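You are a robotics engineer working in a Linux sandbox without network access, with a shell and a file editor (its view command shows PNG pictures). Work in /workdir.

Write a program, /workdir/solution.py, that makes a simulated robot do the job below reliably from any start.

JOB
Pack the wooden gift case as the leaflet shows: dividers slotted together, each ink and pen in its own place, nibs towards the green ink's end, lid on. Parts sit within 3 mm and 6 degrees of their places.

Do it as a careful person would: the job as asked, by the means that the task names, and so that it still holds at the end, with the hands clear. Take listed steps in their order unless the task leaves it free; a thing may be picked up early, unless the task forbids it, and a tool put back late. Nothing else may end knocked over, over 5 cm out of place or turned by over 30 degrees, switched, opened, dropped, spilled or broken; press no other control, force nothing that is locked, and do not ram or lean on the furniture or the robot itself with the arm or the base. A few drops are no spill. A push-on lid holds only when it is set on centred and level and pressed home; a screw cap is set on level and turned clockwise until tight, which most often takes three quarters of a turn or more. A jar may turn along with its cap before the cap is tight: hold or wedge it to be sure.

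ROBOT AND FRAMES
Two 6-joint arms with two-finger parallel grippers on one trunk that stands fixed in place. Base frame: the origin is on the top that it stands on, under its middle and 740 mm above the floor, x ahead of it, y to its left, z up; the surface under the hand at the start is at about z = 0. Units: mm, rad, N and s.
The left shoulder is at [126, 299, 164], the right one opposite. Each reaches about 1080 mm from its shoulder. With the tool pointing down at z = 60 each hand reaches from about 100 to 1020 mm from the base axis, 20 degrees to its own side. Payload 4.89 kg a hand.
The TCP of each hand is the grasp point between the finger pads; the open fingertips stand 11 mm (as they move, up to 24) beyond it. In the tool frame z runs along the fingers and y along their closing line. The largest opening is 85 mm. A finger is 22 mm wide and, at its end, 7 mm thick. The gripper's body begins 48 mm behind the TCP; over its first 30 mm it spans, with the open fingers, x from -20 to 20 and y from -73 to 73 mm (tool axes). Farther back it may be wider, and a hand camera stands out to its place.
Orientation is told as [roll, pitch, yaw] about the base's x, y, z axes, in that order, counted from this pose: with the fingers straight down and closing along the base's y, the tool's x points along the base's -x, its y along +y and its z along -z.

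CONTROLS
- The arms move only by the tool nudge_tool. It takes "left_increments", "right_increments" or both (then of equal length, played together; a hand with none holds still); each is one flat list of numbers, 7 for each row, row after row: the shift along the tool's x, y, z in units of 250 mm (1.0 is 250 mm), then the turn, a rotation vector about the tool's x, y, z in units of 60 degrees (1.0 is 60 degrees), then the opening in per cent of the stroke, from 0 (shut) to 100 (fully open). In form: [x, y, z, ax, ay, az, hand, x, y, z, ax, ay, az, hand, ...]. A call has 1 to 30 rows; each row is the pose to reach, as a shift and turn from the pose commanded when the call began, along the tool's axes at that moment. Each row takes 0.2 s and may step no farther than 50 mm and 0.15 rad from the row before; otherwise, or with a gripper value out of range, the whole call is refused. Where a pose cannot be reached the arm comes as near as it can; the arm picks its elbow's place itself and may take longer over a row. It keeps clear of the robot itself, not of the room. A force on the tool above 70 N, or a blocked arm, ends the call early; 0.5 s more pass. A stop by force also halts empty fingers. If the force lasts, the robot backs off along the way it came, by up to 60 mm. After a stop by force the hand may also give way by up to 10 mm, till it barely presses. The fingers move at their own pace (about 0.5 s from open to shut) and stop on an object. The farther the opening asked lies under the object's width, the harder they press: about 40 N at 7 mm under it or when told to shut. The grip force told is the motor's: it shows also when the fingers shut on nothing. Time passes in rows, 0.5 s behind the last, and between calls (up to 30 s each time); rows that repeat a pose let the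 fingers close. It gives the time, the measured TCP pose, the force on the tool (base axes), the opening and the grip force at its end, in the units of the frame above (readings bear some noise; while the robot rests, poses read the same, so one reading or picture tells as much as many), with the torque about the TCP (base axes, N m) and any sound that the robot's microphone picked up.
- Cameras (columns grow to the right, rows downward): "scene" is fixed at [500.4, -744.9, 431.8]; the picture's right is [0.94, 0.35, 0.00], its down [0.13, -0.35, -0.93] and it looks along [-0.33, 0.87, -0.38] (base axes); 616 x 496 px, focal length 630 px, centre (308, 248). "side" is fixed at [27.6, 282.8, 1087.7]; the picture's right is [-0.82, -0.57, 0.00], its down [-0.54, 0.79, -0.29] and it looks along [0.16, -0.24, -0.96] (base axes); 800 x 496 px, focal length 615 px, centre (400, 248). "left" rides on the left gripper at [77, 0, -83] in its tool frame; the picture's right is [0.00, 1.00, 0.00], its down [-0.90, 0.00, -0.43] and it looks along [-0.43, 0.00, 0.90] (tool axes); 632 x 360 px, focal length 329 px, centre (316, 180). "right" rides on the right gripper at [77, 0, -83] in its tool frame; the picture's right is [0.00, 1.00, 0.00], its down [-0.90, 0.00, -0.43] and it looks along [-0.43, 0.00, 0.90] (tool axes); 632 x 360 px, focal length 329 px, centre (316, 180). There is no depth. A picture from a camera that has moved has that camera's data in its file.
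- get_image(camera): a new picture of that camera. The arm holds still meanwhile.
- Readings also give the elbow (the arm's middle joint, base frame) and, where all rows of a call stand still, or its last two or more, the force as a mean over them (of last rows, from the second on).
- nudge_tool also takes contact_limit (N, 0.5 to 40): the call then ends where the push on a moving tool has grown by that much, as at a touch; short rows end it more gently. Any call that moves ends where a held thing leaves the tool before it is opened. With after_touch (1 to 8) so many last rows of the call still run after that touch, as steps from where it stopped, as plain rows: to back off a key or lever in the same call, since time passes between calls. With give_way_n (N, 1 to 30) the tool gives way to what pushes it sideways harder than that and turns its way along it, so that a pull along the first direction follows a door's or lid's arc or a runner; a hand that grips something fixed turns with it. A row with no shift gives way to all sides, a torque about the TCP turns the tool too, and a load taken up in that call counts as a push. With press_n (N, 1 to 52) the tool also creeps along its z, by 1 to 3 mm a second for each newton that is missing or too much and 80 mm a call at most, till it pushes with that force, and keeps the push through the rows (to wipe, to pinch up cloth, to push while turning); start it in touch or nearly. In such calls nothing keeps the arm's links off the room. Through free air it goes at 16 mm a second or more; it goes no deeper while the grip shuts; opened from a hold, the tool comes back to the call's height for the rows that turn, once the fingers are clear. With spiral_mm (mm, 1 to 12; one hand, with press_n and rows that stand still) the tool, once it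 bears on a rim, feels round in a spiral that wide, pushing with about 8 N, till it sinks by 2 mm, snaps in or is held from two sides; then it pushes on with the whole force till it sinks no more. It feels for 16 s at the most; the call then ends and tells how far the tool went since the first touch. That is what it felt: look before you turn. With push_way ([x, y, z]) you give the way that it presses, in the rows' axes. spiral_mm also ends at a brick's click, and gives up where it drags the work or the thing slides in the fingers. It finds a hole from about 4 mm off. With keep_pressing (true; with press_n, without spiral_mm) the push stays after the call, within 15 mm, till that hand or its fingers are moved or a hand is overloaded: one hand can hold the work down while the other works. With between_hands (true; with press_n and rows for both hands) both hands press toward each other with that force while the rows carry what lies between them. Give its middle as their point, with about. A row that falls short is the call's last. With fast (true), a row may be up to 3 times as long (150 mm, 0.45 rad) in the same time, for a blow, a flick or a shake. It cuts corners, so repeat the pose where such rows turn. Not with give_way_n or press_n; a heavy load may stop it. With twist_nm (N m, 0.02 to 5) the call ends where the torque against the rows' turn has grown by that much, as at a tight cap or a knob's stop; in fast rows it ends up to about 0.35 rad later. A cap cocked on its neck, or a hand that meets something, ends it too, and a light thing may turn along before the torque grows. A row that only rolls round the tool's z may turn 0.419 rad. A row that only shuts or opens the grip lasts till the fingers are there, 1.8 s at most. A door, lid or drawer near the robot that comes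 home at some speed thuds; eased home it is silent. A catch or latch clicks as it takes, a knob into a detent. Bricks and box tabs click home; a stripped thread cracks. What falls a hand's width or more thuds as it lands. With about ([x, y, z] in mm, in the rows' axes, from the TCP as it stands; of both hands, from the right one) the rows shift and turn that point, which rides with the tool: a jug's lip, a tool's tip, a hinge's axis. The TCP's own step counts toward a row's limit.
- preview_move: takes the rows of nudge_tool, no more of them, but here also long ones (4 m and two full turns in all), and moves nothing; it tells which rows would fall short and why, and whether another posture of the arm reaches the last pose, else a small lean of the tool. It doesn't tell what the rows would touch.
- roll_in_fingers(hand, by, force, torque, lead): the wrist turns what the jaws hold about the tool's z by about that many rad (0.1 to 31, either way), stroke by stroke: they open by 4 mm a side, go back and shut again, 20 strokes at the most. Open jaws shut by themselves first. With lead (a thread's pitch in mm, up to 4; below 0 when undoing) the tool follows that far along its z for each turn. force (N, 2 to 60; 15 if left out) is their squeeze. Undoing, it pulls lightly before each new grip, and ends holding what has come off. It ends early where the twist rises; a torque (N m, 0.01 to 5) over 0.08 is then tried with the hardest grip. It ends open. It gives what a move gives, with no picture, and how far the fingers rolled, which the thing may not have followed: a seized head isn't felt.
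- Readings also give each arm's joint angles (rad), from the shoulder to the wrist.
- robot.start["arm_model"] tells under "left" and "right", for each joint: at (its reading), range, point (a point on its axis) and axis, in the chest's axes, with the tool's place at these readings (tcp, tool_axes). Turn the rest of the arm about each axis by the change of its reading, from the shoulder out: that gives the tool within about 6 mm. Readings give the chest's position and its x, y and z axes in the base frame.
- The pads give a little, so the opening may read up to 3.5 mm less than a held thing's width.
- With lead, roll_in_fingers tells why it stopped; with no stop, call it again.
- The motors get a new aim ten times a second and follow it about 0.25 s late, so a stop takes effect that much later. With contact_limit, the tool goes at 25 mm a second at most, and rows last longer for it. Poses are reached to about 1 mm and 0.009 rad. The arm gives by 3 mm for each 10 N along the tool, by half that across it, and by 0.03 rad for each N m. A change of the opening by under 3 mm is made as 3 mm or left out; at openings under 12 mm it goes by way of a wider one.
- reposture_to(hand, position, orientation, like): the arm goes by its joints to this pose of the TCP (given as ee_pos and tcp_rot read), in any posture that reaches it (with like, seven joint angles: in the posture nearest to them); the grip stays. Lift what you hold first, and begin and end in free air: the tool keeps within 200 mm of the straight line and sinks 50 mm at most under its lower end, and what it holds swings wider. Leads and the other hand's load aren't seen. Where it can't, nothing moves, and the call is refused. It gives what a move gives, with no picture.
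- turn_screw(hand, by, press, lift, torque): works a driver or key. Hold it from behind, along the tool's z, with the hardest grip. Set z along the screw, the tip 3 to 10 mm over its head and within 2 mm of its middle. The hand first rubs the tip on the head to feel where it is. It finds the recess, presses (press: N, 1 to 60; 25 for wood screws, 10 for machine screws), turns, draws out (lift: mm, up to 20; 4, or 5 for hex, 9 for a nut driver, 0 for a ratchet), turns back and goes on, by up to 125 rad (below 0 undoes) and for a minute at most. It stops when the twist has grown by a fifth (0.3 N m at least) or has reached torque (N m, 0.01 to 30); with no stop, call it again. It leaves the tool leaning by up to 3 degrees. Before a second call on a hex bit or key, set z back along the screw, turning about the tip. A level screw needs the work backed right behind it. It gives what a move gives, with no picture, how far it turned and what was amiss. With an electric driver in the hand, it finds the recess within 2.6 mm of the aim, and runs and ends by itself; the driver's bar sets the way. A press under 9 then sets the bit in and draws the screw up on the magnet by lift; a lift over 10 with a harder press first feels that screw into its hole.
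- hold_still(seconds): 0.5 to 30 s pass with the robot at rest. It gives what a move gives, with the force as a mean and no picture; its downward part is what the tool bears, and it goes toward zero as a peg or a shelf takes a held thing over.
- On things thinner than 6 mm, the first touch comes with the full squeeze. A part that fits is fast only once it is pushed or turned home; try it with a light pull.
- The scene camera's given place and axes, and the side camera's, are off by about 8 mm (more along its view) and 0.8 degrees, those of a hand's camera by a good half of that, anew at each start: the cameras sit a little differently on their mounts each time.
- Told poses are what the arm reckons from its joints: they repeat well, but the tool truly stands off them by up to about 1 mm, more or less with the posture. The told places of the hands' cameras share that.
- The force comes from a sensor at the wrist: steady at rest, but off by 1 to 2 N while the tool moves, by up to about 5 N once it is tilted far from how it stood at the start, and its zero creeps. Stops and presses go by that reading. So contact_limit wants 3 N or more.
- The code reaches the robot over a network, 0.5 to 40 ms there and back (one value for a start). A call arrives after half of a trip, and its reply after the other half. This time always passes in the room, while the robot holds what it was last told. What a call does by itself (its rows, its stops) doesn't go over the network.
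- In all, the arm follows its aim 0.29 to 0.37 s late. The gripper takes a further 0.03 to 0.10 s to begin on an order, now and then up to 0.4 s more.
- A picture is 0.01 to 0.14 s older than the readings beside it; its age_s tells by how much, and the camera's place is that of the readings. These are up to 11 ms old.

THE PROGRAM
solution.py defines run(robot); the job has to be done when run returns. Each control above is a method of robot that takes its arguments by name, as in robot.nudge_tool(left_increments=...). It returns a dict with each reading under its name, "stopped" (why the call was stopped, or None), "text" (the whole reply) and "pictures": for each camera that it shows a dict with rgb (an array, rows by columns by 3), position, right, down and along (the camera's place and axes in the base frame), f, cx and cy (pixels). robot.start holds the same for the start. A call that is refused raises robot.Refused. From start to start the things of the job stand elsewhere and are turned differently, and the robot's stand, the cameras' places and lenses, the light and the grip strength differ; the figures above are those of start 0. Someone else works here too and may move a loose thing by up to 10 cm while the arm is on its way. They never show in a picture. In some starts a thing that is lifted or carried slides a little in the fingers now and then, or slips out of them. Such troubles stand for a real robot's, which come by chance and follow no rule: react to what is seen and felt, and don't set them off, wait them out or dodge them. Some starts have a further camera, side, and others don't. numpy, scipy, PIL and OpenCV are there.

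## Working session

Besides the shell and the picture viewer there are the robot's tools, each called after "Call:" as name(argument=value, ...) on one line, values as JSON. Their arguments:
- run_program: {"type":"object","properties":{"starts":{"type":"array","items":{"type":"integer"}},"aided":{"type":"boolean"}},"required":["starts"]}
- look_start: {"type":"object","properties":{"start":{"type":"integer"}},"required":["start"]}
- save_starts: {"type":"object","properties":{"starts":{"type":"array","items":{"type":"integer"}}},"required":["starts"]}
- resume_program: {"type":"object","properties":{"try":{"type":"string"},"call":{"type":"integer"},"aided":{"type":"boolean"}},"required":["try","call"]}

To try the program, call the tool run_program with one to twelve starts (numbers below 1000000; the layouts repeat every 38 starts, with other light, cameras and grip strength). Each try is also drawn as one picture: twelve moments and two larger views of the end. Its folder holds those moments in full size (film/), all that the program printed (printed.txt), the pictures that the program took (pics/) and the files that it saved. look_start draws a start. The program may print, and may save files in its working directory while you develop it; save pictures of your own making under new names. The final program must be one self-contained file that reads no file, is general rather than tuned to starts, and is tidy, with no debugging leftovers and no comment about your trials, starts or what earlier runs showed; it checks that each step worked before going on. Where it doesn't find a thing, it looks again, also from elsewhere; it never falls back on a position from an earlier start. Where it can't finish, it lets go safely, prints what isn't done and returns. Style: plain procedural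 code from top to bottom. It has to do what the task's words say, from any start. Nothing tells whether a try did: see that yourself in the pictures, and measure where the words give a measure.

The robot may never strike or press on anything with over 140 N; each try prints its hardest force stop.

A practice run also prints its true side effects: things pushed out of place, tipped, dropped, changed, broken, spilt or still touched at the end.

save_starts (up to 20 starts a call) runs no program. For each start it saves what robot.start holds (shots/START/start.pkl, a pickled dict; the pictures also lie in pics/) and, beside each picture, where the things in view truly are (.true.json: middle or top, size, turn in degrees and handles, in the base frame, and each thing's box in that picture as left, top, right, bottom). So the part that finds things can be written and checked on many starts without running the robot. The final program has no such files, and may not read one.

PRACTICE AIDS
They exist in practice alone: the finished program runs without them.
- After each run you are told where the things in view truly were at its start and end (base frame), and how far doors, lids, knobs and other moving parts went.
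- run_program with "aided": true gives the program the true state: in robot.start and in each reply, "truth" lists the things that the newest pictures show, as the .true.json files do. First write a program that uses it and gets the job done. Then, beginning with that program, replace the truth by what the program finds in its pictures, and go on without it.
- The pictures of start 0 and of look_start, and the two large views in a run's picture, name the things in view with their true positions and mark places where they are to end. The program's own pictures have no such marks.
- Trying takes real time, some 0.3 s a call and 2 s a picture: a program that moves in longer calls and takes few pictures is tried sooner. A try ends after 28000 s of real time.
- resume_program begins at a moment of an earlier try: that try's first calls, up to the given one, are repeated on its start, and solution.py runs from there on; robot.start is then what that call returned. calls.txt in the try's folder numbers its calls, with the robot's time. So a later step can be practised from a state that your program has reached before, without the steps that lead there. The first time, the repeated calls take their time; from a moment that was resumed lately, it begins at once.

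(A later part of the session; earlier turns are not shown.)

```bash
cd /workdir && cat dev/p0_head.py dev/p1_arm.py dev/p2_move.py dev/p3_see.py
```

```text
"""Packs the ink gift case: dividers, pens, inks and lid, in the leaflet's order."""
import re
from itertools import product
from types import SimpleNamespace as Record

import cv2
import numpy as np
from scipy.ndimage import median_filter
from scipy.spatial.distance import cdist
from scipy.spatial.transform import Rotation

UP = np.array([0.0, 0.0, 1.0])
CIRCLE = np.array([[np.cos(a), np.sin(a), 0] for a in np.arange(24) * np.pi / 12])
HANDS = ("left", "right")
now = Record()      # the robot, its last readings and what has been found so far


class Trouble(Exception):
    """A step did not work out."""


class Slipped(Trouble):
    """What the hand held has fallen."""


def vec(*values):
    return np.array(values, float)


def wrap(angle, period=2 * np.pi):
    return (angle + period / 2) % period - period / 2


def turned(rotvec):
    return Rotation.from_rotvec(rotvec).as_matrix()


def turn_between(first, second):
    return Rotation.from_matrix(first.T @ second).as_rotvec()


def about_z(angle):
    c, s = np.cos(angle), np.sin(angle)
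    return np.array([[c, -s, 0], [s, c, 0], [0, 0, 1]])


def unit(v):
    return v / np.linalg.norm(v, axis=-1, keepdims=True)


# ---------------------------------------------------------------- the arms' geometry

FINGERS_DOWN = np.diag([-1.0, 1.0, -1.0])
SIDE = {"left": 1, "right": -1}
ARM_BASE = {"left": vec(60, 420, 164), "right": vec(60, -420, 164)}
UPPER_ARM, FOREARM, WRIST_OFFSET, WRIST_LINK, HAND_LENGTH = 425.0, 392.0, 134.0, 100.0, 242.0
JOINT_RANGE = np.array([[-2.96, 2.96], [-1.65, 1.95], [0.3, 2.86], [-1.15, 4.76], [0.35, 2.79], [-3.05, 3.05]])
CAMERA_AT = vec(77, 0, -83)
CAMERA_AXES = np.array([[0, -0.9018, -0.4322], [1, 0, 0], [0, -0.4322, 0.9018]])
TIP_REACH = 24.0        # how far the nearly shut fingertips stand beyond the TCP
LOW_THINGS = 58.0       # nothing that is handled here stands higher


def tool_axes(yaw, lean=0.0, sway=0.0):
    """Fingers down, turned by yaw. A positive lean lifts the camera's side; sway tips along the closing line."""
    return about_z(yaw) @ turned([sway, 0, 0]) @ turned([0, lean, 0]) @ FINGERS_DOWN


def tool_angles(axes):
    """Yaw, lean and sway of these axes."""
    return Rotation.from_matrix(axes @ FINGERS_DOWN).as_euler("ZXY")[[0, 2, 1]]


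def balls(start, end, radius, count):
    share = np.linspace(0, 1, count)[:, None]
    return np.hstack([start + share * (np.asarray(end) - start), np.full((count, 1), float(radius))])


def moved_balls(some, frame):
    return np.hstack([frame[0] + some[:, :3] @ frame[1].T, some[:, 3:]])


NOTHING = np.array([[0, 0, -5000.0, 0]])
POLE = np.vstack([balls(vec(-5, 0, 0), vec(-5, 0, 30), 58, 2), balls(vec(-95, 0, 108), vec(50, 0, 108), 36, 7),
                  balls(vec(-8, 0, 120), vec(-165, 0, 900), 22, 27)])
HAND_BALLS = np.vstack([balls(vec(0, -48, -62), vec(0, 48, -62), 24, 4), balls(vec(0, 0, -120), vec(0, 0, -260), 40, 6),
                        balls(vec(45, 0, -112), vec(82, 0, -95), 19, 3)])


def arm_shape(hand, position, axes):
    """Joint angles and covering balls of the arm with its tool at this pose; None if out of reach."""
    side, base = SIDE[hand], ARM_BASE[hand]
    wrist = position - HAND_LENGTH * axes[:, 2]
    radius = np.hypot(*(wrist - base)[:2])
    if radius < WRIST_OFFSET + 15:
        return None
    heading = np.arctan2(*(wrist - base)[1::-1]) + side * np.arcsin(WRIST_OFFSET / radius)
    ahead, inward = vec(np.cos(heading), np.sin(heading), 0), side * vec(np.sin(heading), -np.cos(heading), 0)
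    link = side * unit(np.cross(inward, axes[:, 2]))
    knuckle = wrist - WRIST_LINK * link
    out, high = (knuckle - base) @ ahead, (knuckle - base)[2]
    bend = (out ** 2 + high ** 2 - UPPER_ARM ** 2 - FOREARM ** 2) / (2 * UPPER_ARM * FOREARM)
    if abs(bend) >= 1:
        return None
    bend = np.arccos(bend)
    lift = np.arctan2(out, high) - np.arctan2(FOREARM * np.sin(bend), UPPER_ARM + FOREARM * np.cos(bend))
    joints = vec(-side * heading, lift, bend, lift + bend + np.arctan2(link[2], link @ ahead),
                 np.arccos(-inward @ axes[:, 2]), side * np.arctan2(link @ -axes[:, 1], link @ -axes[:, 0]))
    elbow = base + UPPER_ARM * (np.sin(lift) * ahead + np.cos(lift) * UP)
    return Record(joints=joints, heading=heading, gripper=moved_balls(HAND_BALLS, (position, axes)),
                  forearm=balls(elbow + 7 * inward, knuckle - 127 * inward, 40, 14),
                  foot=balls(base - 150 * UP, base + 20 * UP, 63, 6),
                  upper=np.vstack([balls(base + 40 * inward, base + 155 * inward, 61, 4),
                                   balls(base + 138 * inward, elbow + 138 * inward, 52, 13)]),
                  elbow=balls(elbow + 25 * inward, elbow + 145 * inward, 58, 4),
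                  wrist=np.vstack([balls(knuckle - 145 * inward, knuckle, 42, 6),
                                   balls(knuckle - 20 * link, wrist, 42, 5)]))


def gap(first, second):
    return (cdist(first[:, :3], second[:, :3]) - first[:, 3:] - second[:, 3]).min()


def all_balls(shape):
    return np.vstack([shape.foot, shape.upper, shape.elbow, shape.forearm, shape.wrist, shape.gripper])


def rooms(hand, position, axes, other_arm=None):
    """The room, in mm, that the arm and its load have at this pose: to itself, its joints' ends and other things."""
    shape = arm_shape(hand, position, axes)
    if shape is None:
        return np.full(11, -200.0)
    far, near, whole = np.vstack([shape.wrist, shape.gripper]), np.vstack([shape.foot, shape.upper]), all_balls(shape)
    spread = (30 if position[2] > 90 else 18) * axes[:, 1]      # near the table the jaws are never wide open
    tips = balls(position - spread, position + spread, 16, 3)
    other_arm = NOTHING if other_arm is None else other_arm
    load = -NOTHING if now.load[hand] is None else moved_balls(now.load[hand], (position, axes))
    return vec(300 * min((shape.joints - JOINT_RANGE[:, 0]).min(), (JOINT_RANGE[:, 1] - shape.joints).min()),
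               gap(np.vstack([far, shape.forearm[7:]]), near) - 26, gap(shape.gripper, shape.forearm) - 22,
               gap(whole, POLE) - 5, gap(shape.upper, POLE) - 22, (far[:, 2] - far[:, 3]).min() - now.low_things + 10,
               (now.bounds - whole[:, :2] - whole[:, 3:]).min(), gap(whole, other_arm) - 55,
               gap(np.vstack([far, shape.forearm, tips]), now.tall_things),
               min([200] + [400 * np.linalg.norm(shape.joints - joints) - 70 for joints in now.refused[hand]]),
               gap(load, np.vstack([near, POLE, other_arm, now.tall_things])))


def clearance(hand, position, axes, other_arm=None):
    return rooms(hand, position, axes, other_arm).min()

# ---------------------------------------------------------------- moving

DETOURS = sorted((vec(bulge, swing, rise + 120 * abs(lean), yaw, lean, 0) for bulge in (0, 50, -50, 120, -120, 220)
                  for swing in (0, 0.3, -0.3)
                  for rise in (0, 60, 170) for yaw in (0, 0.5, -0.5) for lean in (0, 0.3, -0.3)),
                 key=lambda detour: np.linalg.norm(detour * [1, 400, 1.3, 200, 400, 0]))[:260]


def read(hand, name):
    return np.array(now.reading[f"{hand}_{name}"], float)


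def tool_pose(hand):
    return read(hand, "ee_pos"), Rotation.from_euler("xyz", read(hand, "tcp_rot")).as_matrix() @ FINGERS_DOWN


def other_hand(hand):
    return HANDS[1 - HANDS.index(hand)]


def idle_balls(hand):
    """Balls round the arm that is not this hand's."""
    other = other_hand(hand)
    return all_balls(arm_shape(other, *tool_pose(other)))


def as_rows(origin, poses, opening):
    rows, turn = [], np.zeros(3)
    for position, axes in poses:
        short_way = turn_between(origin[1], axes)
        long_way = short_way * (1 - 2 * np.pi / (np.linalg.norm(short_way) + 1e-9))
        turn = long_way if np.linalg.norm(turn) > 2 and turn @ short_way < 0 else short_way
        rows += [*(origin[1].T @ (position - origin[0]) / 250), *(turn / (np.pi / 3)), np.clip(opening / 0.85, 0, 100)]
    return [float(value) for value in rows]


def nearest_on(path, reached):
    """The pose along a path that lies nearest to the reached one."""
    poses = [pose for first, second in zip(path, path[1:]) for pose in line(first, second, 0.2)]
    return min(poses, key=lambda pose: np.linalg.norm(pose[0] - reached[0]))


def play(hand, poses, **options):
    """Runs the hand through these poses, a row each, and tells why it was stopped, if it was."""
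    for first in range(0, len(poses), 22):
        path = [now.aim[hand]] + poses[first:first + 22]
        rows = as_rows(path[0], path[1:], now.opening[hand])
        now.reading = now.robot.nudge_tool(**{hand + "_increments": rows}, **options)
        stopped = now.reading["stopped"] or ("out of reach" if "out of reach" in now.reading["text"] else None)
        now.aim[hand] = path[-1]
        if stopped == "out of reach":
            now.refused[hand].append(arm_shape(hand, *tool_pose(hand)).joints)
        if stopped:
            now.aim[hand] = nearest_on(path, tool_pose(hand)) if "as was asked" in stopped else tool_pose(hand)
        if stopped and "left the tool" in stopped:
            now.reading = now.robot.hold_still(seconds=0.6)     # the fingers have yet to close on nothing
        if now.load[hand] is not None and read(hand, "gripper_width") < 1:
            now.load[hand], now.lost_at = None, tool_pose(hand)[0]
            raise Slipped("it slipped out of the fingers")
        if stopped:
            return stopped
    return None


def mend_aim(hand):
    """The arm stops up to half a step of its drives off its aim; any more than that is a fault of the reckoning."""
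    (position, axes), reached = now.aim[hand], tool_pose(hand)
    shift, turn = reached[0] - position, turn_between(axes, reached[1])
    now.aim[hand] = (position + shift - 0.85 * shift.clip(-0.6, 0.6),
                     axes @ turned(turn - 0.85 * turn.clip(-0.005, 0.005)))


def line(start, goal, step=40.0):
    turn = turn_between(start[1], goal[1])
    count = int(max(np.linalg.norm(goal[0] - start[0]) / step, np.linalg.norm(turn) / 0.12)) + 1
    return [(start[0] + (goal[0] - start[0]) * k / count, start[1] @ turned(turn * k / count))
            for k in range(1, count + 1)]


def glide(hand, poses):
    """A move through free air that ends at rest."""
    stopped = play(hand, poses + poses[-1:] * 2)
    if stopped:
        raise Trouble(f"the {hand} arm was stopped on its way ({stopped})")
    mend_aim(hand)


def go(hand, position, axes=None, step=40.0):
    start = now.aim[hand]
    glide(hand, line(start, (position, start[1] if axes is None else axes), step))


def set_jaws(hand, opening):
    now.opening[hand] = opening
    play(hand, [now.aim[hand]] * 3)
    return float(read(hand, "gripper_width"))


def feel_way(hand, waypoints, step, limit):
    """Moves through the waypoints until the push has grown by limit. Tells how far above the last one it ended."""
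    poses = [pose for start, goal in zip([now.aim[hand]] + waypoints, waypoints) for pose in line(start, goal, step)]
    play(hand, poses + poses[-1:], contact_limit=limit)
    return tool_pose(hand)[0][2] - waypoints[-1][0][2]


def raised(pose, height):
    return pose[0] + height * UP, pose[1]


def round_the_base(hand, position, axes):
    """A pose as the wrist's distance and bearing from the arm's base, height, unwrapped yaw, lean and sway."""
    shape = arm_shape(hand, position, axes)
    wrist = position - HAND_LENGTH * axes[:, 2] - ARM_BASE[hand]
    yaw, lean, sway = tool_angles(axes)
    near = shape.heading + SIDE[hand] * shape.joints[5]
    return vec(np.hypot(*wrist[:2]), np.arctan2(wrist[1], wrist[0]), position[2], near + wrap(yaw - near), lean, sway)


def arc(hand, first, last, detour, count):
    """Poses that swing round the arm's base, with a detour that is widest near the middle."""
    poses = []
    for share in np.arange(1, count + 1) / count:
        radius, bearing, height, *angles = first + share * (last - first) + np.sin(np.pi * share) * detour
        axes = tool_axes(*angles)
        position = ARM_BASE[hand] + radius * vec(np.cos(bearing), np.sin(bearing), 0) + HAND_LENGTH * axes[:, 2]
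        poses.append((vec(position[0], position[1], height), axes))
    return poses


def reachable(hand, poses):
    """Asks the robot whether it can pass through these poses, and remembers the first one that it cannot."""
    poses = poses[::-(len(poses) // 30 + 1)][::-1]
    rows = as_rows(now.aim[hand], poses, now.opening[hand])
    short = re.search(r"row (\d+):", now.robot.preview_move(**{hand + "_increments": rows})["text"])
    if short:
        now.refused[hand].append(arm_shape(hand, *poses[int(short.group(1)) - 1]).joints)
    return not short


def route(hand, goal, idle):
    """Rows of a free way to a raised pose, or None."""
    start = now.aim[hand]
    first, last = round_the_base(hand, *start), round_the_base(hand, *goal)
    at_start, at_goal = rooms(hand, *start, idle), rooms(hand, *goal, idle)
    for detour in DETOURS:
        wanted = np.minimum(10.0, np.minimum(at_start, at_goal) - 2)
        if np.any(at_goal[:-1] < np.minimum(at_start[:-1], 0) - 8):
            break
        if all(np.all(rooms(hand, *pose, idle) >= wanted) for pose in arc(hand, first, last, detour, 20)):
            count, worst = 0, 2
            while worst > 1:
                count = int(count * worst) + 1
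                poses = [start] + arc(hand, first, last, detour, count)
                worst = max(max(np.linalg.norm(b[0] - a[0]) / 44, np.linalg.norm(turn_between(a[1], b[1])) / 0.135)
                            for a, b in zip(poses, poses[1:]))
            if reachable(hand, poses[1:]):
                return poses[1:]
            at_goal = rooms(hand, *goal, idle)
    return None


def try_travel(hand, position, axes):
    poses = None if arm_shape(hand, position, axes) is None else route(hand, (position, axes), idle_balls(hand))
    if poses is not None:
        now.parked[hand] = None
        glide(hand, poses)
    return poses is not None


def travel(hand, position, axes):
    if not try_travel(hand, position, axes):
        raise Trouble(f"no free way for the {hand} arm")


def begin(robot):
    now.robot, now.reading, now.tall_things, now.mount_fault = robot, robot.start, NOTHING, {}
    now.load, now.low_things = dict.fromkeys(HANDS), LOW_THINGS
    now.bounds, now.busy, now.parked = vec(900, 1100), "left", dict.fromkeys(HANDS)
    now.refused, now.lost_at = {hand: [] for hand in HANDS}, None
    now.aim = {hand: tool_pose(hand) for hand in HANDS}
    now.opening = {hand: 85.0 for hand in HANDS}


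# ---------------------------------------------------------------- pictures and edges

def corners(low, high):
    return np.array([[x, y, z] for x in (low[0], high[0]) for y in (low[1], high[1]) for z in (low[2], high[2])], float)


def as_picture(shot, hand, opening):
    """A picture with its camera's data and a mask of what the fingers leave free."""
    rgb = shot["rgb"].astype(np.float32)
    picture = Record(rgb=rgb, grey=cv2.GaussianBlur(rgb.mean(axis=2), (0, 0), 0.6), hand=hand, f=shot["f"],
                     centre=vec(shot["cx"], shot["cy"]) - 0.5, position=np.array(shot["position"], float),
                     axes=Rotation.from_matrix(np.array([shot["right"], shot["down"], shot["along"]]).T).as_matrix(),
                     free=np.ones(rgb.shape[:2], np.uint8))
    if hand is not None:
        tip, fault = 24 - 13 * (opening / 85) ** 2, now.mount_fault.get(hand, np.zeros(6))
        for side in (-1, 1):
            for low, high in (((-12, opening / 2 - 2, tip - 40), (12, opening / 2 + 10, tip)),
                              ((-15, opening / 2 - 2, tip - 58), (15, opening / 2 + 24, tip - 38))):
                seen = ((corners(low, high) * [1, side, 1] - CAMERA_AT) @ CAMERA_AXES - fault[:3]) @ turned(fault[3:])
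                outline = picture.centre + picture.f * seen[:, :2] / seen[:, 2:]
                cv2.fillConvexPoly(picture.free, cv2.convexHull(outline.astype(np.int32)), 0)
        picture.free = cv2.erode(picture.free, np.ones((7, 7), np.uint8))
    return picture


def take_picture(hand):
    return as_picture(now.robot.get_image(camera=hand)["pictures"][hand], hand, float(read(hand, "gripper_width")))


def camera_pose(picture, fault=None):
    """Where the camera truly is: the told pose, mended by the fault of its mount."""
    fault = now.mount_fault.get(picture.hand, np.zeros(6)) if fault is None else fault
    return picture.position + picture.axes @ fault[:3], picture.axes @ turned(fault[3:6])


def project(picture, points, fault=None):
    position, axes = camera_pose(picture, fault)
    seen = (points - position) @ axes
    return picture.centre + picture.f * seen[..., :2] / np.maximum(seen[..., 2:], 1.0)


def on_level(picture, pixels, height):
    """Where the sight lines through these pixels meet a level plane."""
    position, axes = camera_pose(picture)
    pixels = np.asarray(pixels, float)
    rays = np.concatenate([(pixels - picture.centre) / picture.f, np.ones(pixels.shape[:-1] + (1,))], -1) @ axes.T
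    return position + rays * (height - position[2]) / rays[..., 2:]


def sample(image, pixels):
    pixels = np.clip(pixels, -10, 5000).astype(np.float32)
    return cv2.remap(image, pixels[..., 0], pixels[..., 1], cv2.INTER_LINEAR, borderMode=cv2.BORDER_REPLICATE)


def in_sight(picture, pixels):
    height, width = picture.free.shape
    column, row = np.round(np.moveaxis(np.clip(pixels, -10, 5000), -1, 0)).astype(int)
    inside = (column >= 2) & (column < width - 2) & (row >= 2) & (row < height - 2)
    return inside & (picture.free[np.clip(row, 0, height - 1), np.clip(column, 0, width - 1)] > 0)


def edge(start, end, bright, spacing=3.0):
    """Points along a straight edge; each row holds the point, the edge's direction and the way to its bright side."""
    start, end = np.array(start, float), np.array(end, float)
    count = max(2, int(np.linalg.norm(end - start) / spacing))
    points = start + (np.arange(count)[:, None] + 0.5) / count * (end - start)
    return np.stack([points, np.tile(unit(end - start), (count, 1)), np.tile(np.array(bright, float), (count, 1))], 1)


def placed(place, edges):
    """Edges of a thing that stands at place (x, y, yaw)."""
    moved = edges @ about_z(place[2]).T
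    moved[:, 0, :2] += place[:2]
    return moved


def find_edges(picture, edges, reach, image=None, least=0.06, fault=None):
    """Looks up to reach pixels to either side of each edge point for the step from dark to bright."""
    image = picture.grey if image is None else image
    pixels = project(picture, edges[:, 0], fault)
    along, brighter = (project(picture, edges[:, 0] + edges[:, k], fault) - pixels for k in (1, 2))
    along /= np.linalg.norm(along, axis=1, keepdims=True) + 1e-9
    across = along[:, ::-1] * [1, -1]
    across *= np.where(np.sum(brighter * across, 1) < 0, -1, 1)[:, None]
    offsets = np.arange(-reach - 2, reach + 2.1, 0.5)
    lines = pixels[:, None] + offsets[:, None] * across[:, None]
    profile = np.mean([sample(image, lines + shift * along[:, None]) for shift in (-1.2, 0, 1.2)], axis=0)
    slope = profile[:, 2:] - profile[:, :-2]
    contrast = slope / (profile[:, 1:-1] + 12)
    peaks = (slope[:, 1:-1] >= slope[:, :-2]) & (slope[:, 1:-1] > slope[:, 2:]) & in_sight(picture, lines[:, 2:-2])
    best = np.argmax(peaks * contrast[:, 1:-1] * np.exp(-0.5 * (offsets[2:-2] / (reach + 1)) ** 2), axis=1)
    rows = np.arange(len(edges))
    before, top, after = (slope[rows, best + k] for k in range(3))
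    offset = offsets[best + 2] + 0.25 * (before - after) / np.minimum(before - 2 * top + after, -1e-6)
    visible = in_sight(picture, pixels)
    return Record(pixels=pixels + offset[:, None] * across, across=across, visible=visible,
                  found=visible & peaks[rows, best] & (contrast[rows, best + 1] > least))


def misses(picture, hits, points, fault=None):
    """How far, in pixels, the model's edge points lie inside the edges that were found for them."""
    return np.sum((project(picture, points, fault) - hits.pixels) * hits.across, axis=1)[hits.found]


def solve(misfit, values, likely, firmness, softness, rounds=6):
    """Robust least squares; firmness ties each value to its likely one."""
    for _ in range(rounds):
        miss = misfit(values)
        slopes = np.array([(misfit(values + step) - miss) * 1e4 for step in np.eye(len(values)) / 1e4])
        weighted = slopes / (1 + (miss / softness) ** 2)
        values = values - np.linalg.solve(weighted @ slopes.T + np.diag(firmness ** 2),
                                          weighted @ miss + firmness ** 2 * (values - likely))
    return values
```

```bash
cd /workdir && cat dev/p7_task.py
```

```text
# ---------------------------------------------------------------- handling

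SHELF = 34.5            # the top of the dividers in the case
CASE_FLOOR, KNOB_TOP = 5.5, 52.0
PEN_HEIGHT, PEN_OPENING, PEN_ROWS = 30.2, 12.4, (12.5, -12.5)
MARK_ON_REST, MARK_IN_CASE = 0.06, 0.032        # the least match that counts as a pen
SPINS = np.radians(np.arange(0, 360, 20))
BOTTLE_BALLS = balls(vec(0, 0, -35), vec(0, 0, -20), 19, 2)
LID_BALLS = np.vstack([balls(vec(-80, -68, -35) * [side, side, 1], vec(80 * way, -68 * way, -35), 18, 7)
                       for side in (-1, 1) for way in (-1, 1)])
LEANS = (0, 0.15, -0.15, 0.3, -0.3, 0.45, -0.45, 0.6, -0.6)


def shifted(frame, along=0.0, across=0.0, up=0.0):
    return frame[0] + frame[1] @ vec(along, across, up), frame[1]


def hover(hand, pose, opening):
    rise(hand)
    now.opening[hand] = opening
    travel(hand, *raised(pose, HOVER))


def pick_up(plan, frame, width, shape, slack=2.0):
    """Grips the item that has this frame and lifts it. Gives its frame as the hand sees it."""
    hand, pose = plan.hand, tool_for(plan.held, frame)
    go(hand, *raised(pose, 20))
    if feel_way(hand, [pose], 4, 6) > slack:
        raise Trouble("the fingers met something on their way down")
    if abs(set_jaws(hand, 0) - width) > 3.5:
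        set_jaws(hand, width + 16)
        raise Trouble("the fingers did not get hold of it")
    held = held_as(hand, frame)[0] * [1, 0, 1], plan.held[1]
    now.load[hand], now.taken_from = moved_balls(shape, held), now.aim[hand]
    glide(hand, line(pose, raised(pose, 12), 4) + line(raised(pose, 12), raised(pose, HOVER), 22))
    return held


def let_go(hand, opening):
    now.load[hand] = None
    set_jaws(hand, opening)
    pose = now.aim[hand]
    glide(hand, line(pose, raised(pose, 24), 8) + line(raised(pose, 24), raised(pose, HOVER)))


def press_on(frames, grips):
    """Presses a thing down with the shut fingertips. Tells whether it then sits at the height of its frame."""
    plan = plan_move(grips, frames, frames)
    pose = tool_for(plan.held, frames[plan.source])
    hover(plan.hand, pose, 0)
    go(plan.hand, *raised(pose, 26))
    short = feel_way(plan.hand, [raised(pose, -12)], 1.2, 20) - 12
    say("press", short, read(plan.hand, "force"))
    let_go(plan.hand, 0)
    return -4 < short <= 2.3


def check_case(hand, hide):
    """Measures the case anew from where the hand is, or from higher up if too little of it shows from there."""
    fit = refit_box([hide(take_picture(hand))], CASE, now.case)
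    say("case", to_local(now.case, np.append(fit.place[:2], 0))[:2], 1000 * (fit.place[2] - now.case[2]), fit.share, fit.cover)
    if fit.share > 0.7 and fit.cover > 0.2:
        now.case = fit.place
    else:
        now.case, _ = look_for(hand, CASE, now.case, hide)


def bring_over(hand, held, seat, low, high, height=HOVER):
    """Carries the load, a block from low to high, over its seat and measures the case from there."""
    travel(hand, *raised(tool_for(held, seat()), height))
    check_case(hand, lambda picture: without(picture, low, high, frame_of(hand, held)))
    pose = raised(tool_for(held, seat()), height)
    if np.linalg.norm(pose[0] - now.aim[hand][0]) > 6:
        travel(hand, *pose)
    return tool_for(held, seat())


def level_on_liner(hand, held, seat, across):
    """Sets a divider down on one side of the liner. That levels it and tells how deep it hangs in the fingers."""
    middle = (seat[0] - np.append(now.case[:2], 0)) @ seat[1][:, 1]
    height, idle = LINER_TOP + DIVIDER_HEIGHT - SHELF, idle_balls(hand)
    poses = [tool_for(held, shifted(seat, 0, side * across - middle, height)) for side in (-1, 1)]
    pose = max(poses, key=lambda pose: min(clearance(hand, *pose, idle), 10) - np.linalg.norm(pose[0] - seat[0]) / 50)
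    travel(hand, *raised(pose, 30))
    for _ in range(3):      # a divider that has turned in the fingers touches early, with one end
        short = feel_way(hand, [raised(pose, -6)], 2.5, 8) - 6
        if short < 1:
            break
    held = held_as(hand, raised(frame_of(hand, held), -short))[0], held[1]
    go(hand, *raised(now.aim[hand], 20), step=7)
    say("touch", short)
    if short < -4:
        raise Trouble("the divider did not touch the liner")
    return held


def slide_in(hand, held, seat, half):
    """Lowers a divider into its grooves, dips its near end and draws that to the wall, so that the far end clears.

    Tells how far above its seat the near end has stopped.
    """
    corner = vec(-half, 0, -DIVIDER_HEIGHT)

    def pose(inward, height, tilt):
        axes = seat[1] @ turned([0, -tilt, 0])
        return tool_for(held, (seat[0] + seat[1] @ (corner + [inward, 0, height]) - axes @ corner, axes))

    go(hand, *pose(1.2, 34, 0))
    if feel_way(hand, [pose(1.2, 26.5, 0), pose(1.4, 20, 0.036)], 1.3, 10) < 2:
        feel_way(hand, [pose(-2.4, 20, 0.036)], 0.8, 4)
        wall = (tool_pose(hand)[0] - pose(0, 20, 0.036)[0]) @ seat[1][:, 0] - 0.3
        say("wall", wall)
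        if feel_way(hand, [pose(wall, 15, 0.036), pose(wall, 10, 0), pose(wall, 2, 0)], 1.3, 8) < 2:
            say("friction", read(hand, "force")[2])
            feel_way(hand, [pose(wall, -2.5, 0)], 1.3, 12)
    return shifted(frame_of(hand, held), -half)[0][2] - seat[0][2]


def lifts_case(hand, held, low, high):
    """Lifts a divider that has stuck and looks whether the case has come along, as it does if that is wedged askew."""
    go(hand, *raised(now.aim[hand], 40), step=6)
    picture = without(take_picture(hand), low, high, frame_of(hand, held))
    standing = refit_box([picture], CASE, now.case).share
    picture.position = picture.position - 40 * UP
    say("hangs", standing, refit_box([picture], CASE, now.case).share)
    return standing < min(0.5, refit_box([picture], CASE, now.case).share)


def press_wedged_divider(hand, stuck, seat, half):
    """Sets the case down again, lets go of the divider and presses its ends home."""
    feel_way(hand, [raised(stuck, -4)], 2, 6)
    let_go(hand, 16)
    grips = [(10 * abs(lean), grip(0, 0, 0, lean, yaw)) for lean in LEANS[:5] for yaw in (0, np.pi)]
    for _ in range(3):
        if all([press_on([shifted(seat, end * (half - 22))], grips) for end in (1, -1)]):
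            return
    raise Trouble("it is wedged in its grooves")


def racked_divider(kind, slot):
    """The frame of the divider that stands in this slot of the rack."""
    hand = best_viewer(frame_at(now.rack, 0, slot)[0], 285)
    now.opening[hand] = 85
    now.rack, picture = look_for(hand, RACK, now.rack, spot=(0, slot), slant=0.08, nearest=285)
    shift = divider_shift(picture, kind, frame_at(now.rack, 0, slot, RACKED_TOP))
    say("end", shift)
    if shift is None:
        raise Trouble("it does not stand in its slot of the rack")
    return frame_at(now.rack, shift, slot, RACKED_TOP)


def take_standing_divider(kind, frame, grips, seats):
    """Takes a divider by its top. Gives the plan for seating it, and its frame in the hand."""
    sources = [frame, (frame[0], frame[1] @ about_z(np.pi))]
    plan = plan_move(grips, sources, seats)
    say(kind, plan.hand, plan.heading, plan.cost, tool_angles(plan.held[1].T)[1])
    hover(plan.hand, tool_for(plan.held, sources[plan.source]), 26)
    return plan, pick_up(plan, sources[plan.source], 4, divider_balls(kind))


def set_divider(kind, number, x, y, yaw, again):
    half, slot = DIVIDERS[kind].half, now.slots[kind][number]
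    now.racked.discard(slot)
    grips = [(10 * abs(lean), grip(72 - half, -9, -19, lean)) for lean in LEANS]
    seats = [frame_at(now.case, x, y, SHELF, yaw + turn) for turn in (0, np.pi)]
    taken = take_fallen_divider(kind, slot, grips, seats) if again else None
    plan, held = taken or take_standing_divider(kind, racked_divider(kind, slot), grips, seats)
    hand = plan.hand

    def seat():
        return frame_at(now.case, x, y, SHELF, yaw + np.pi * plan.goal)

    block = vec(-half - 5, -4, -DIVIDER_HEIGHT), vec(half + 5, 4, 2)
    bring_over(hand, held, seat, *block)
    offsets = [(along, across) for across in (0, -0.8, 0.8) for along in (0, -2, 2)]
    while offsets:
        offset = offsets.pop(0)
        held = level_on_liner(hand, held, seat(), DIVIDERS[kind].liner)
        bring_over(hand, held, seat, *block, height=48)
        short = slide_in(hand, held, shifted(seat(), *offset), half)
        say("short", short, offset)
        if short < 2:
            return let_go(hand, 16)
        stuck = now.aim[hand]
        if lifts_case(hand, held, *block):
            return press_wedged_divider(hand, stuck, seat(), half)
        go(hand, *raised(stuck, 60))
        kept = 0 if short > 25 else 1       # a stop at the grooves' mouth calls for a shift across, a lower one along
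        offsets.sort(key=lambda other: other[kept] != offset[kept])
    raise Trouble("it does not go down into its grooves")


def divider_balls(kind):
    return balls(vec(10 - DIVIDERS[kind].half, 0, -15), vec(DIVIDERS[kind].half - 10, 0, -15), 12, 9)


def pen_views(hand, frame):
    """Two pictures of a pen that has about this frame, with its length across them."""
    across = np.arctan2(frame[1][1, 1], frame[1][0, 1])
    yaws = across + vec(0, np.pi, 0.4, -0.4, np.pi + 0.4, np.pi - 0.4)
    pictures = []
    for distance, slant in ((185, 0.05), (205, 0.3)):
        facing = tool_angles(now.aim[hand][1])[0]
        pictures.append(look_at(hand, frame[0], distance, slant,
                                sorted(yaws, key=lambda yaw: np.cos(yaw - facing) < 0)))
    if not any(pictures):
        raise Trouble("the pen cannot be looked at")
    return [picture for picture in pictures if picture is not None]


def pen_seat(y):
    return frame_at(now.case, -0.5, y, PEN_HEIGHT)


def straighten_pen(hand, held, found, seat):
    """Pinches a pen in the case with the very fingertips, which clear the dividers, and slides it to its place."""
    feel_way(hand, [tool_for(held, found)], 1.5, 4)
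    set_jaws(hand, 0)
    position, axes = tool_for(held, seat)
    go(hand, vec(position[0], position[1], now.aim[hand][0][2]), axes, step=1.5)
    let_go(hand, PEN_OPENING)


def check_pens(places):
    """Measures the pens in the case and moves those that have rolled or slid to the middle of their notches."""
    for _ in range(4):
        hand = best_viewer(pen_seat(0)[0], 170)
        now.opening[hand] = 85
        pictures = pen_views(hand, pen_seat(0))
        fit = refit_box(pictures, CASE, now.case)
        if fit.share < 0.65:
            now.case, _ = look_for(hand, CASE, now.case)
            continue
        now.case = fit.place
        found = {y: find_pen(pictures, np.append(pen_seat(y)[0][:2], now.case[2]), PEN_HEIGHT, vec(10, 5),
                             np.radians(np.arange(-4, 4.1, 0.5))) for y in places}
        say("pens", [(round(float(mark), 3), to_local(now.case, np.append(place[:2], 0))[:2].round(1).tolist()) for mark, place in found.values()], [to_local(now.case, np.array(k["centre"])).round(1).tolist() for k in now.robot.last if "gift pen" in k["name"]])
        if min(mark for mark, _ in found.values()) < MARK_IN_CASE:
            raise Trouble("a pen is not seen in its notches")
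        off = [y for y, (_, place) in found.items() if np.hypot(*(place - pen_seat(y)[0])[:2]) > 1.5]
        if not off:
            return
        for y in off:
            frame = np.append(found[y][1][:2], PEN_HEIGHT), pen_seat(y)[1]
            along = -22 - to_local(now.case, frame[0])[0] / 2
            grips = [(10 * abs(lean), grip(along, 0, -2, lean, yaw)) for lean in LEANS[:3] for yaw in (0, np.pi)]
            plan = plan_move(grips, [frame], [pen_seat(y)])
            hover(plan.hand, tool_for(plan.held, frame), PEN_OPENING)
            go(plan.hand, *raised(tool_for(plan.held, frame), 14))
            straighten_pen(plan.hand, plan.held, frame, pen_seat(y))
    raise Trouble("a pen does not stay in the middle of its notches")


def carry_pen(source, y):
    grips = [(10 * abs(lean) + cost, grip(along, 0, -13, lean, yaw)) for lean in LEANS[:3] for yaw in (0, np.pi)
             for cost, along in ((0, -17), (3, 15.5)) if abs(to_local(now.rest, shifted(source, along)[0])[0]) < 29]
    inward = y - 1.8 * np.sign(y)       # there the fingers can open beside the long divider
    plan = plan_move(grips, [source], [pen_seat(y)])
    hand = plan.hand
    hover(hand, tool_for(plan.held, source), 24)
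    held = pick_up(plan, source, 7, balls(vec(-75, 0, 0), vec(75, 0, 0), 6, 12))
    pose = bring_over(hand, held, lambda: pen_seat(inward), vec(-84, -8, -15), vec(84, 8, 7))
    go(hand, *raised(pose, 22))
    short = feel_way(hand, [raised(pose, -2.5)], 1.2, 3.5) - 2.5
    say("short", short, read(hand, "gripper_width"))
    if short > 15:
        raise Trouble("it does not go down into its notches")
    now.load[hand] = None
    set_jaws(hand, PEN_OPENING)
    held = held[0] - 11 * held[1][:, 2], held[1]
    go(hand, *raised(tool_for(held, pen_seat(inward)), 1.5), step=4)
    straighten_pen(hand, held, pen_seat(inward), pen_seat(y))


def set_pen(number, again):
    """The pens are of clear glass and look alike, so they are told by their order on the rest."""
    hand = best_viewer(np.append(now.rest[:2], 23), 170, ["left"])
    if again:
        measure_rest(hand)
    middle = frame_at(now.rest, 0, (22, -22)[number], 23)
    now.opening[hand] = 85
    pictures = pen_views(hand, middle)
    turns = np.radians(np.arange(-12, 12.1, 0.5))
    marks = [find_pen(pictures, vec(*middle[0][:2], now.rest[2] + way), 23, vec(45, 16), turns) for way in (0, np.pi)]
    mark, place = max(marks, key=lambda found: found[0])
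    say("pen", marks[0][0], marks[1][0], place)
    if mark > MARK_ON_REST:
        carry_pen(frame_at(place, z=23), PEN_ROWS[number])
    check_pens(PEN_ROWS[:number + 1])


def bottle_seats(x, y):
    return [frame_at(now.case, x, y, CASE_FLOOR + CAP_TOP, spin) for spin in SPINS]


def cap_grips():
    return [(10 * abs(lean), grip(0, -6, -14, lean)) for lean in LEANS]


def cap_offset(picture, x, y):
    """How far the cap in this compartment stands from its place; endless if none is seen there."""
    seat = to_base(now.case, vec(x, y, CASE_FLOOR + CAP_TOP))
    cap = fit_cap(picture, seat, 5)
    say("cap", None if cap is None else to_local(now.case, cap.middle)[:2] - [x, y], true_offset(x, y))
    return vec(np.inf, 0, 0) if cap is None else cap.middle - seat


def centre_bottle(x, y):
    """Looks at a compartment from above and slides its bottle to the middle. Tells whether one then stands there."""
    for allowed in (1.6, 2.0, 2.6):
        now.case, picture = look_for(best_viewer(frame_at(now.case, x, y)[0], 240), CASE, now.case, spot=(x, y))
        offset = cap_offset(picture, x, y)
        if not allowed < np.linalg.norm(offset) < 4.5:
            return np.linalg.norm(offset) <= allowed
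        seats = bottle_seats(x, y)
        plan = plan_move(cap_grips(), seats, seats)
        hand, pose = plan.hand, tool_for(plan.held, seats[plan.source])
        found = pose[0] + offset, pose[1]
        hover(hand, found, 34)
        go(hand, *raised(found, 20))
        if feel_way(hand, [found], 4, 6) < 2:
            set_jaws(hand, 0)
            go(hand, *raised(pose, 0.5), step=1)
        let_go(hand, 34)
    return False


def find_ink(ink):
    """Looks for a bottle round where it was last seen or held, and then all over the table."""
    for spot in [place * [1, 1, 0] for place in (now.lost_at, now.inks.get(ink)) if place is not None]:
        picture = look_at(best_viewer(spot, 300), spot, 300)
        if picture is not None and (ink in note_inks([picture]) or stand_up_ink(ink, [picture])):
            return
    for shift in ((0, 0), (70, 60)):
        for hand in HANDS[::-1]:
            pictures = look_round(hand, shift)
            if ink in note_inks(pictures) or stand_up_ink(ink, pictures):
                return
    raise Trouble("it was not found")


def lower_bottle(hand, held, seat):
    """Lowers a bottle to its seat. Where it meets the rim, it is lifted again and tried a little to one side."""
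    for across, along in product((0, -2, 2), (0, -2.7, 2.7, -5.4, 5.4)):     # the jaws centre it only across
        pose = tool_for(held, shifted(seat, along, across))
        go(hand, *raised(pose, 44))
        short = feel_way(hand, [raised(pose, -2.5)], 2.0, 6) - 2.5
        say("short", short, along, across, [((np.array(k["centre"]) - seat[0]) @ seat[1]).round(1).tolist() + [k["tilt"]] for k in now.robot.last if " ink" in k["name"] and np.hypot(*(np.array(k["centre"]) - seat[0])[:2]) < 20])
        if short < 15:
            return
    raise Trouble("it does not go down into its place")


def set_ink(ink, x, y, again):
    if again and centre_bottle(x, y):
        now.inks.pop(ink, None)
        return
    if again and now.lost_at is not None:
        take_off_case(ink)
    if again or ink not in now.inks:
        find_ink(ink)
    others = np.array([NOTHING[0, :3]] + [place for name, place in now.inks.items() if name != ink])
    sources = [(now.inks[ink], about_z(spin)) for spin in SPINS]
    spaces = [cdist([shifted(frame, 0, side)[0] for side in (-29, 29)], others).min() for frame in sources]
    sources = [frame for frame, space in zip(sources, spaces) if space >= min(24, max(spaces))]
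    plan = plan_move(cap_grips(), sources, bottle_seats(x, y))
    hand, source = plan.hand, sources[plan.source]
    say(ink, hand, plan.heading, plan.cost, tool_angles(plan.held[1].T)[1])
    hover(hand, tool_for(plan.held, source), 44)
    for height in (HOVER, 22):
        go(hand, *raised(tool_for(plan.held, source), height))
        if ink not in note_inks([take_picture(hand)]) or np.linalg.norm(now.inks[ink] - source[0]) > 12:
            raise Trouble("it is not where it was seen before")
        source = now.inks[ink], source[1]
    held = pick_up(plan, source, 21.5, BOTTLE_BALLS)

    def seat():
        return bottle_seats(x, y)[plan.goal]

    bring_over(hand, held, seat, vec(-22, -22, -64), vec(22, 22, 0))
    lower_bottle(hand, held, seat())
    let_go(hand, 34)
    if np.linalg.norm(cap_offset(take_picture(hand), x, y)) > 1.5 and not centre_bottle(x, y):
        now.lost_at = seat()[0]
        raise Trouble("it is not seen in its place")
    del now.inks[ink]


def knob_frames(place, height):
    return [frame_at(place, z=height + KNOB_TOP, yaw=turn) for turn in (0, np.pi)]


def knob_grips(middle, lowest):
    return [(10 * abs(lean) + abs(wrap(yaw, np.pi / 2)), grip(0, middle, lowest, lean, yaw))
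            for lean in LEANS[:5] for yaw in np.radians([0, 45, 90, 135])]


def work_in(hand):
    """Presses lightly on the lid while it circles and twists a little, so that it drops over the liner."""
    position, axes = now.aim[hand]
    poses = [(position + min(3, 0.5 * (k + 1), 0.7 * (21 - k)) * vec(np.cos(0.9 * k), np.sin(0.9 * k), 0),
              about_z(0.03 * np.sin(0.6 * k)) @ axes) for k in range(22)]
    play(hand, poses, press_n=8)
    now.aim[hand] = tool_pose(hand)


def carry_lid():
    plan = plan_move(knob_grips(-7, -16), knob_frames(now.lid, 0), knob_frames(now.case, CASE.top))
    hand = plan.hand

    def source():
        return knob_frames(now.lid, 0)[plan.source]

    def seat():
        return knob_frames(now.case, CASE.top)[plan.goal]

    now.opening[hand] = 44
    now.case, _ = look_for(hand, CASE, now.case, yaw=tool_angles(tool_for(plan.held, seat())[1])[0])
    now.lid, picture = look_for(hand, LID, now.lid, yaw=tool_angles(tool_for(plan.held, source())[1])[0])
    now.knob = Record(hand=hand, colour=colour_at(picture, source()[0] + 6 * CIRCLE))
    say("lid", hand, plan.heading, plan.cost, tool_angles(plan.held[1].T))
    hover(hand, tool_for(plan.held, source()), 44)
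    fit = refit_box([take_picture(hand)], LID, now.lid)
    say("lid", fit.place - now.lid, fit.share, fit.cover)
    if fit.share < 0.6 or np.hypot(*(fit.place - now.lid)[:2]) > 2:
        raise Trouble("it is not where it was seen before")
    pose = tool_for(pick_up(plan, source(), 22, LID_BALLS), seat())
    travel(hand, *raised(pose, HOVER - 25))
    go(hand, *raised(pose, 24))
    short = feel_way(hand, [raised(pose, -4)], 1.2, 12) - 4
    say("short", short)
    if not -2.5 < short < 15:
        raise Trouble("it does not come down on the case")
    if short > 1:
        work_in(hand)
    now.lost_at = seat()[0]     # should it prove to sit badly, it is fetched from there
    let_go(hand, 40)


def set_lid(again):
    """Carries the lid to the case and presses it home with the shut fingertips, which also tells how high it sits."""
    if again and now.lost_at is not None:
        fetch_lid()
    check_pens(PEN_ROWS)
    carry_lid()
    if not press_on(knob_frames(now.case, CASE.top), knob_grips(0, 0)):
        raise Trouble("it does not sit level on the case")
```

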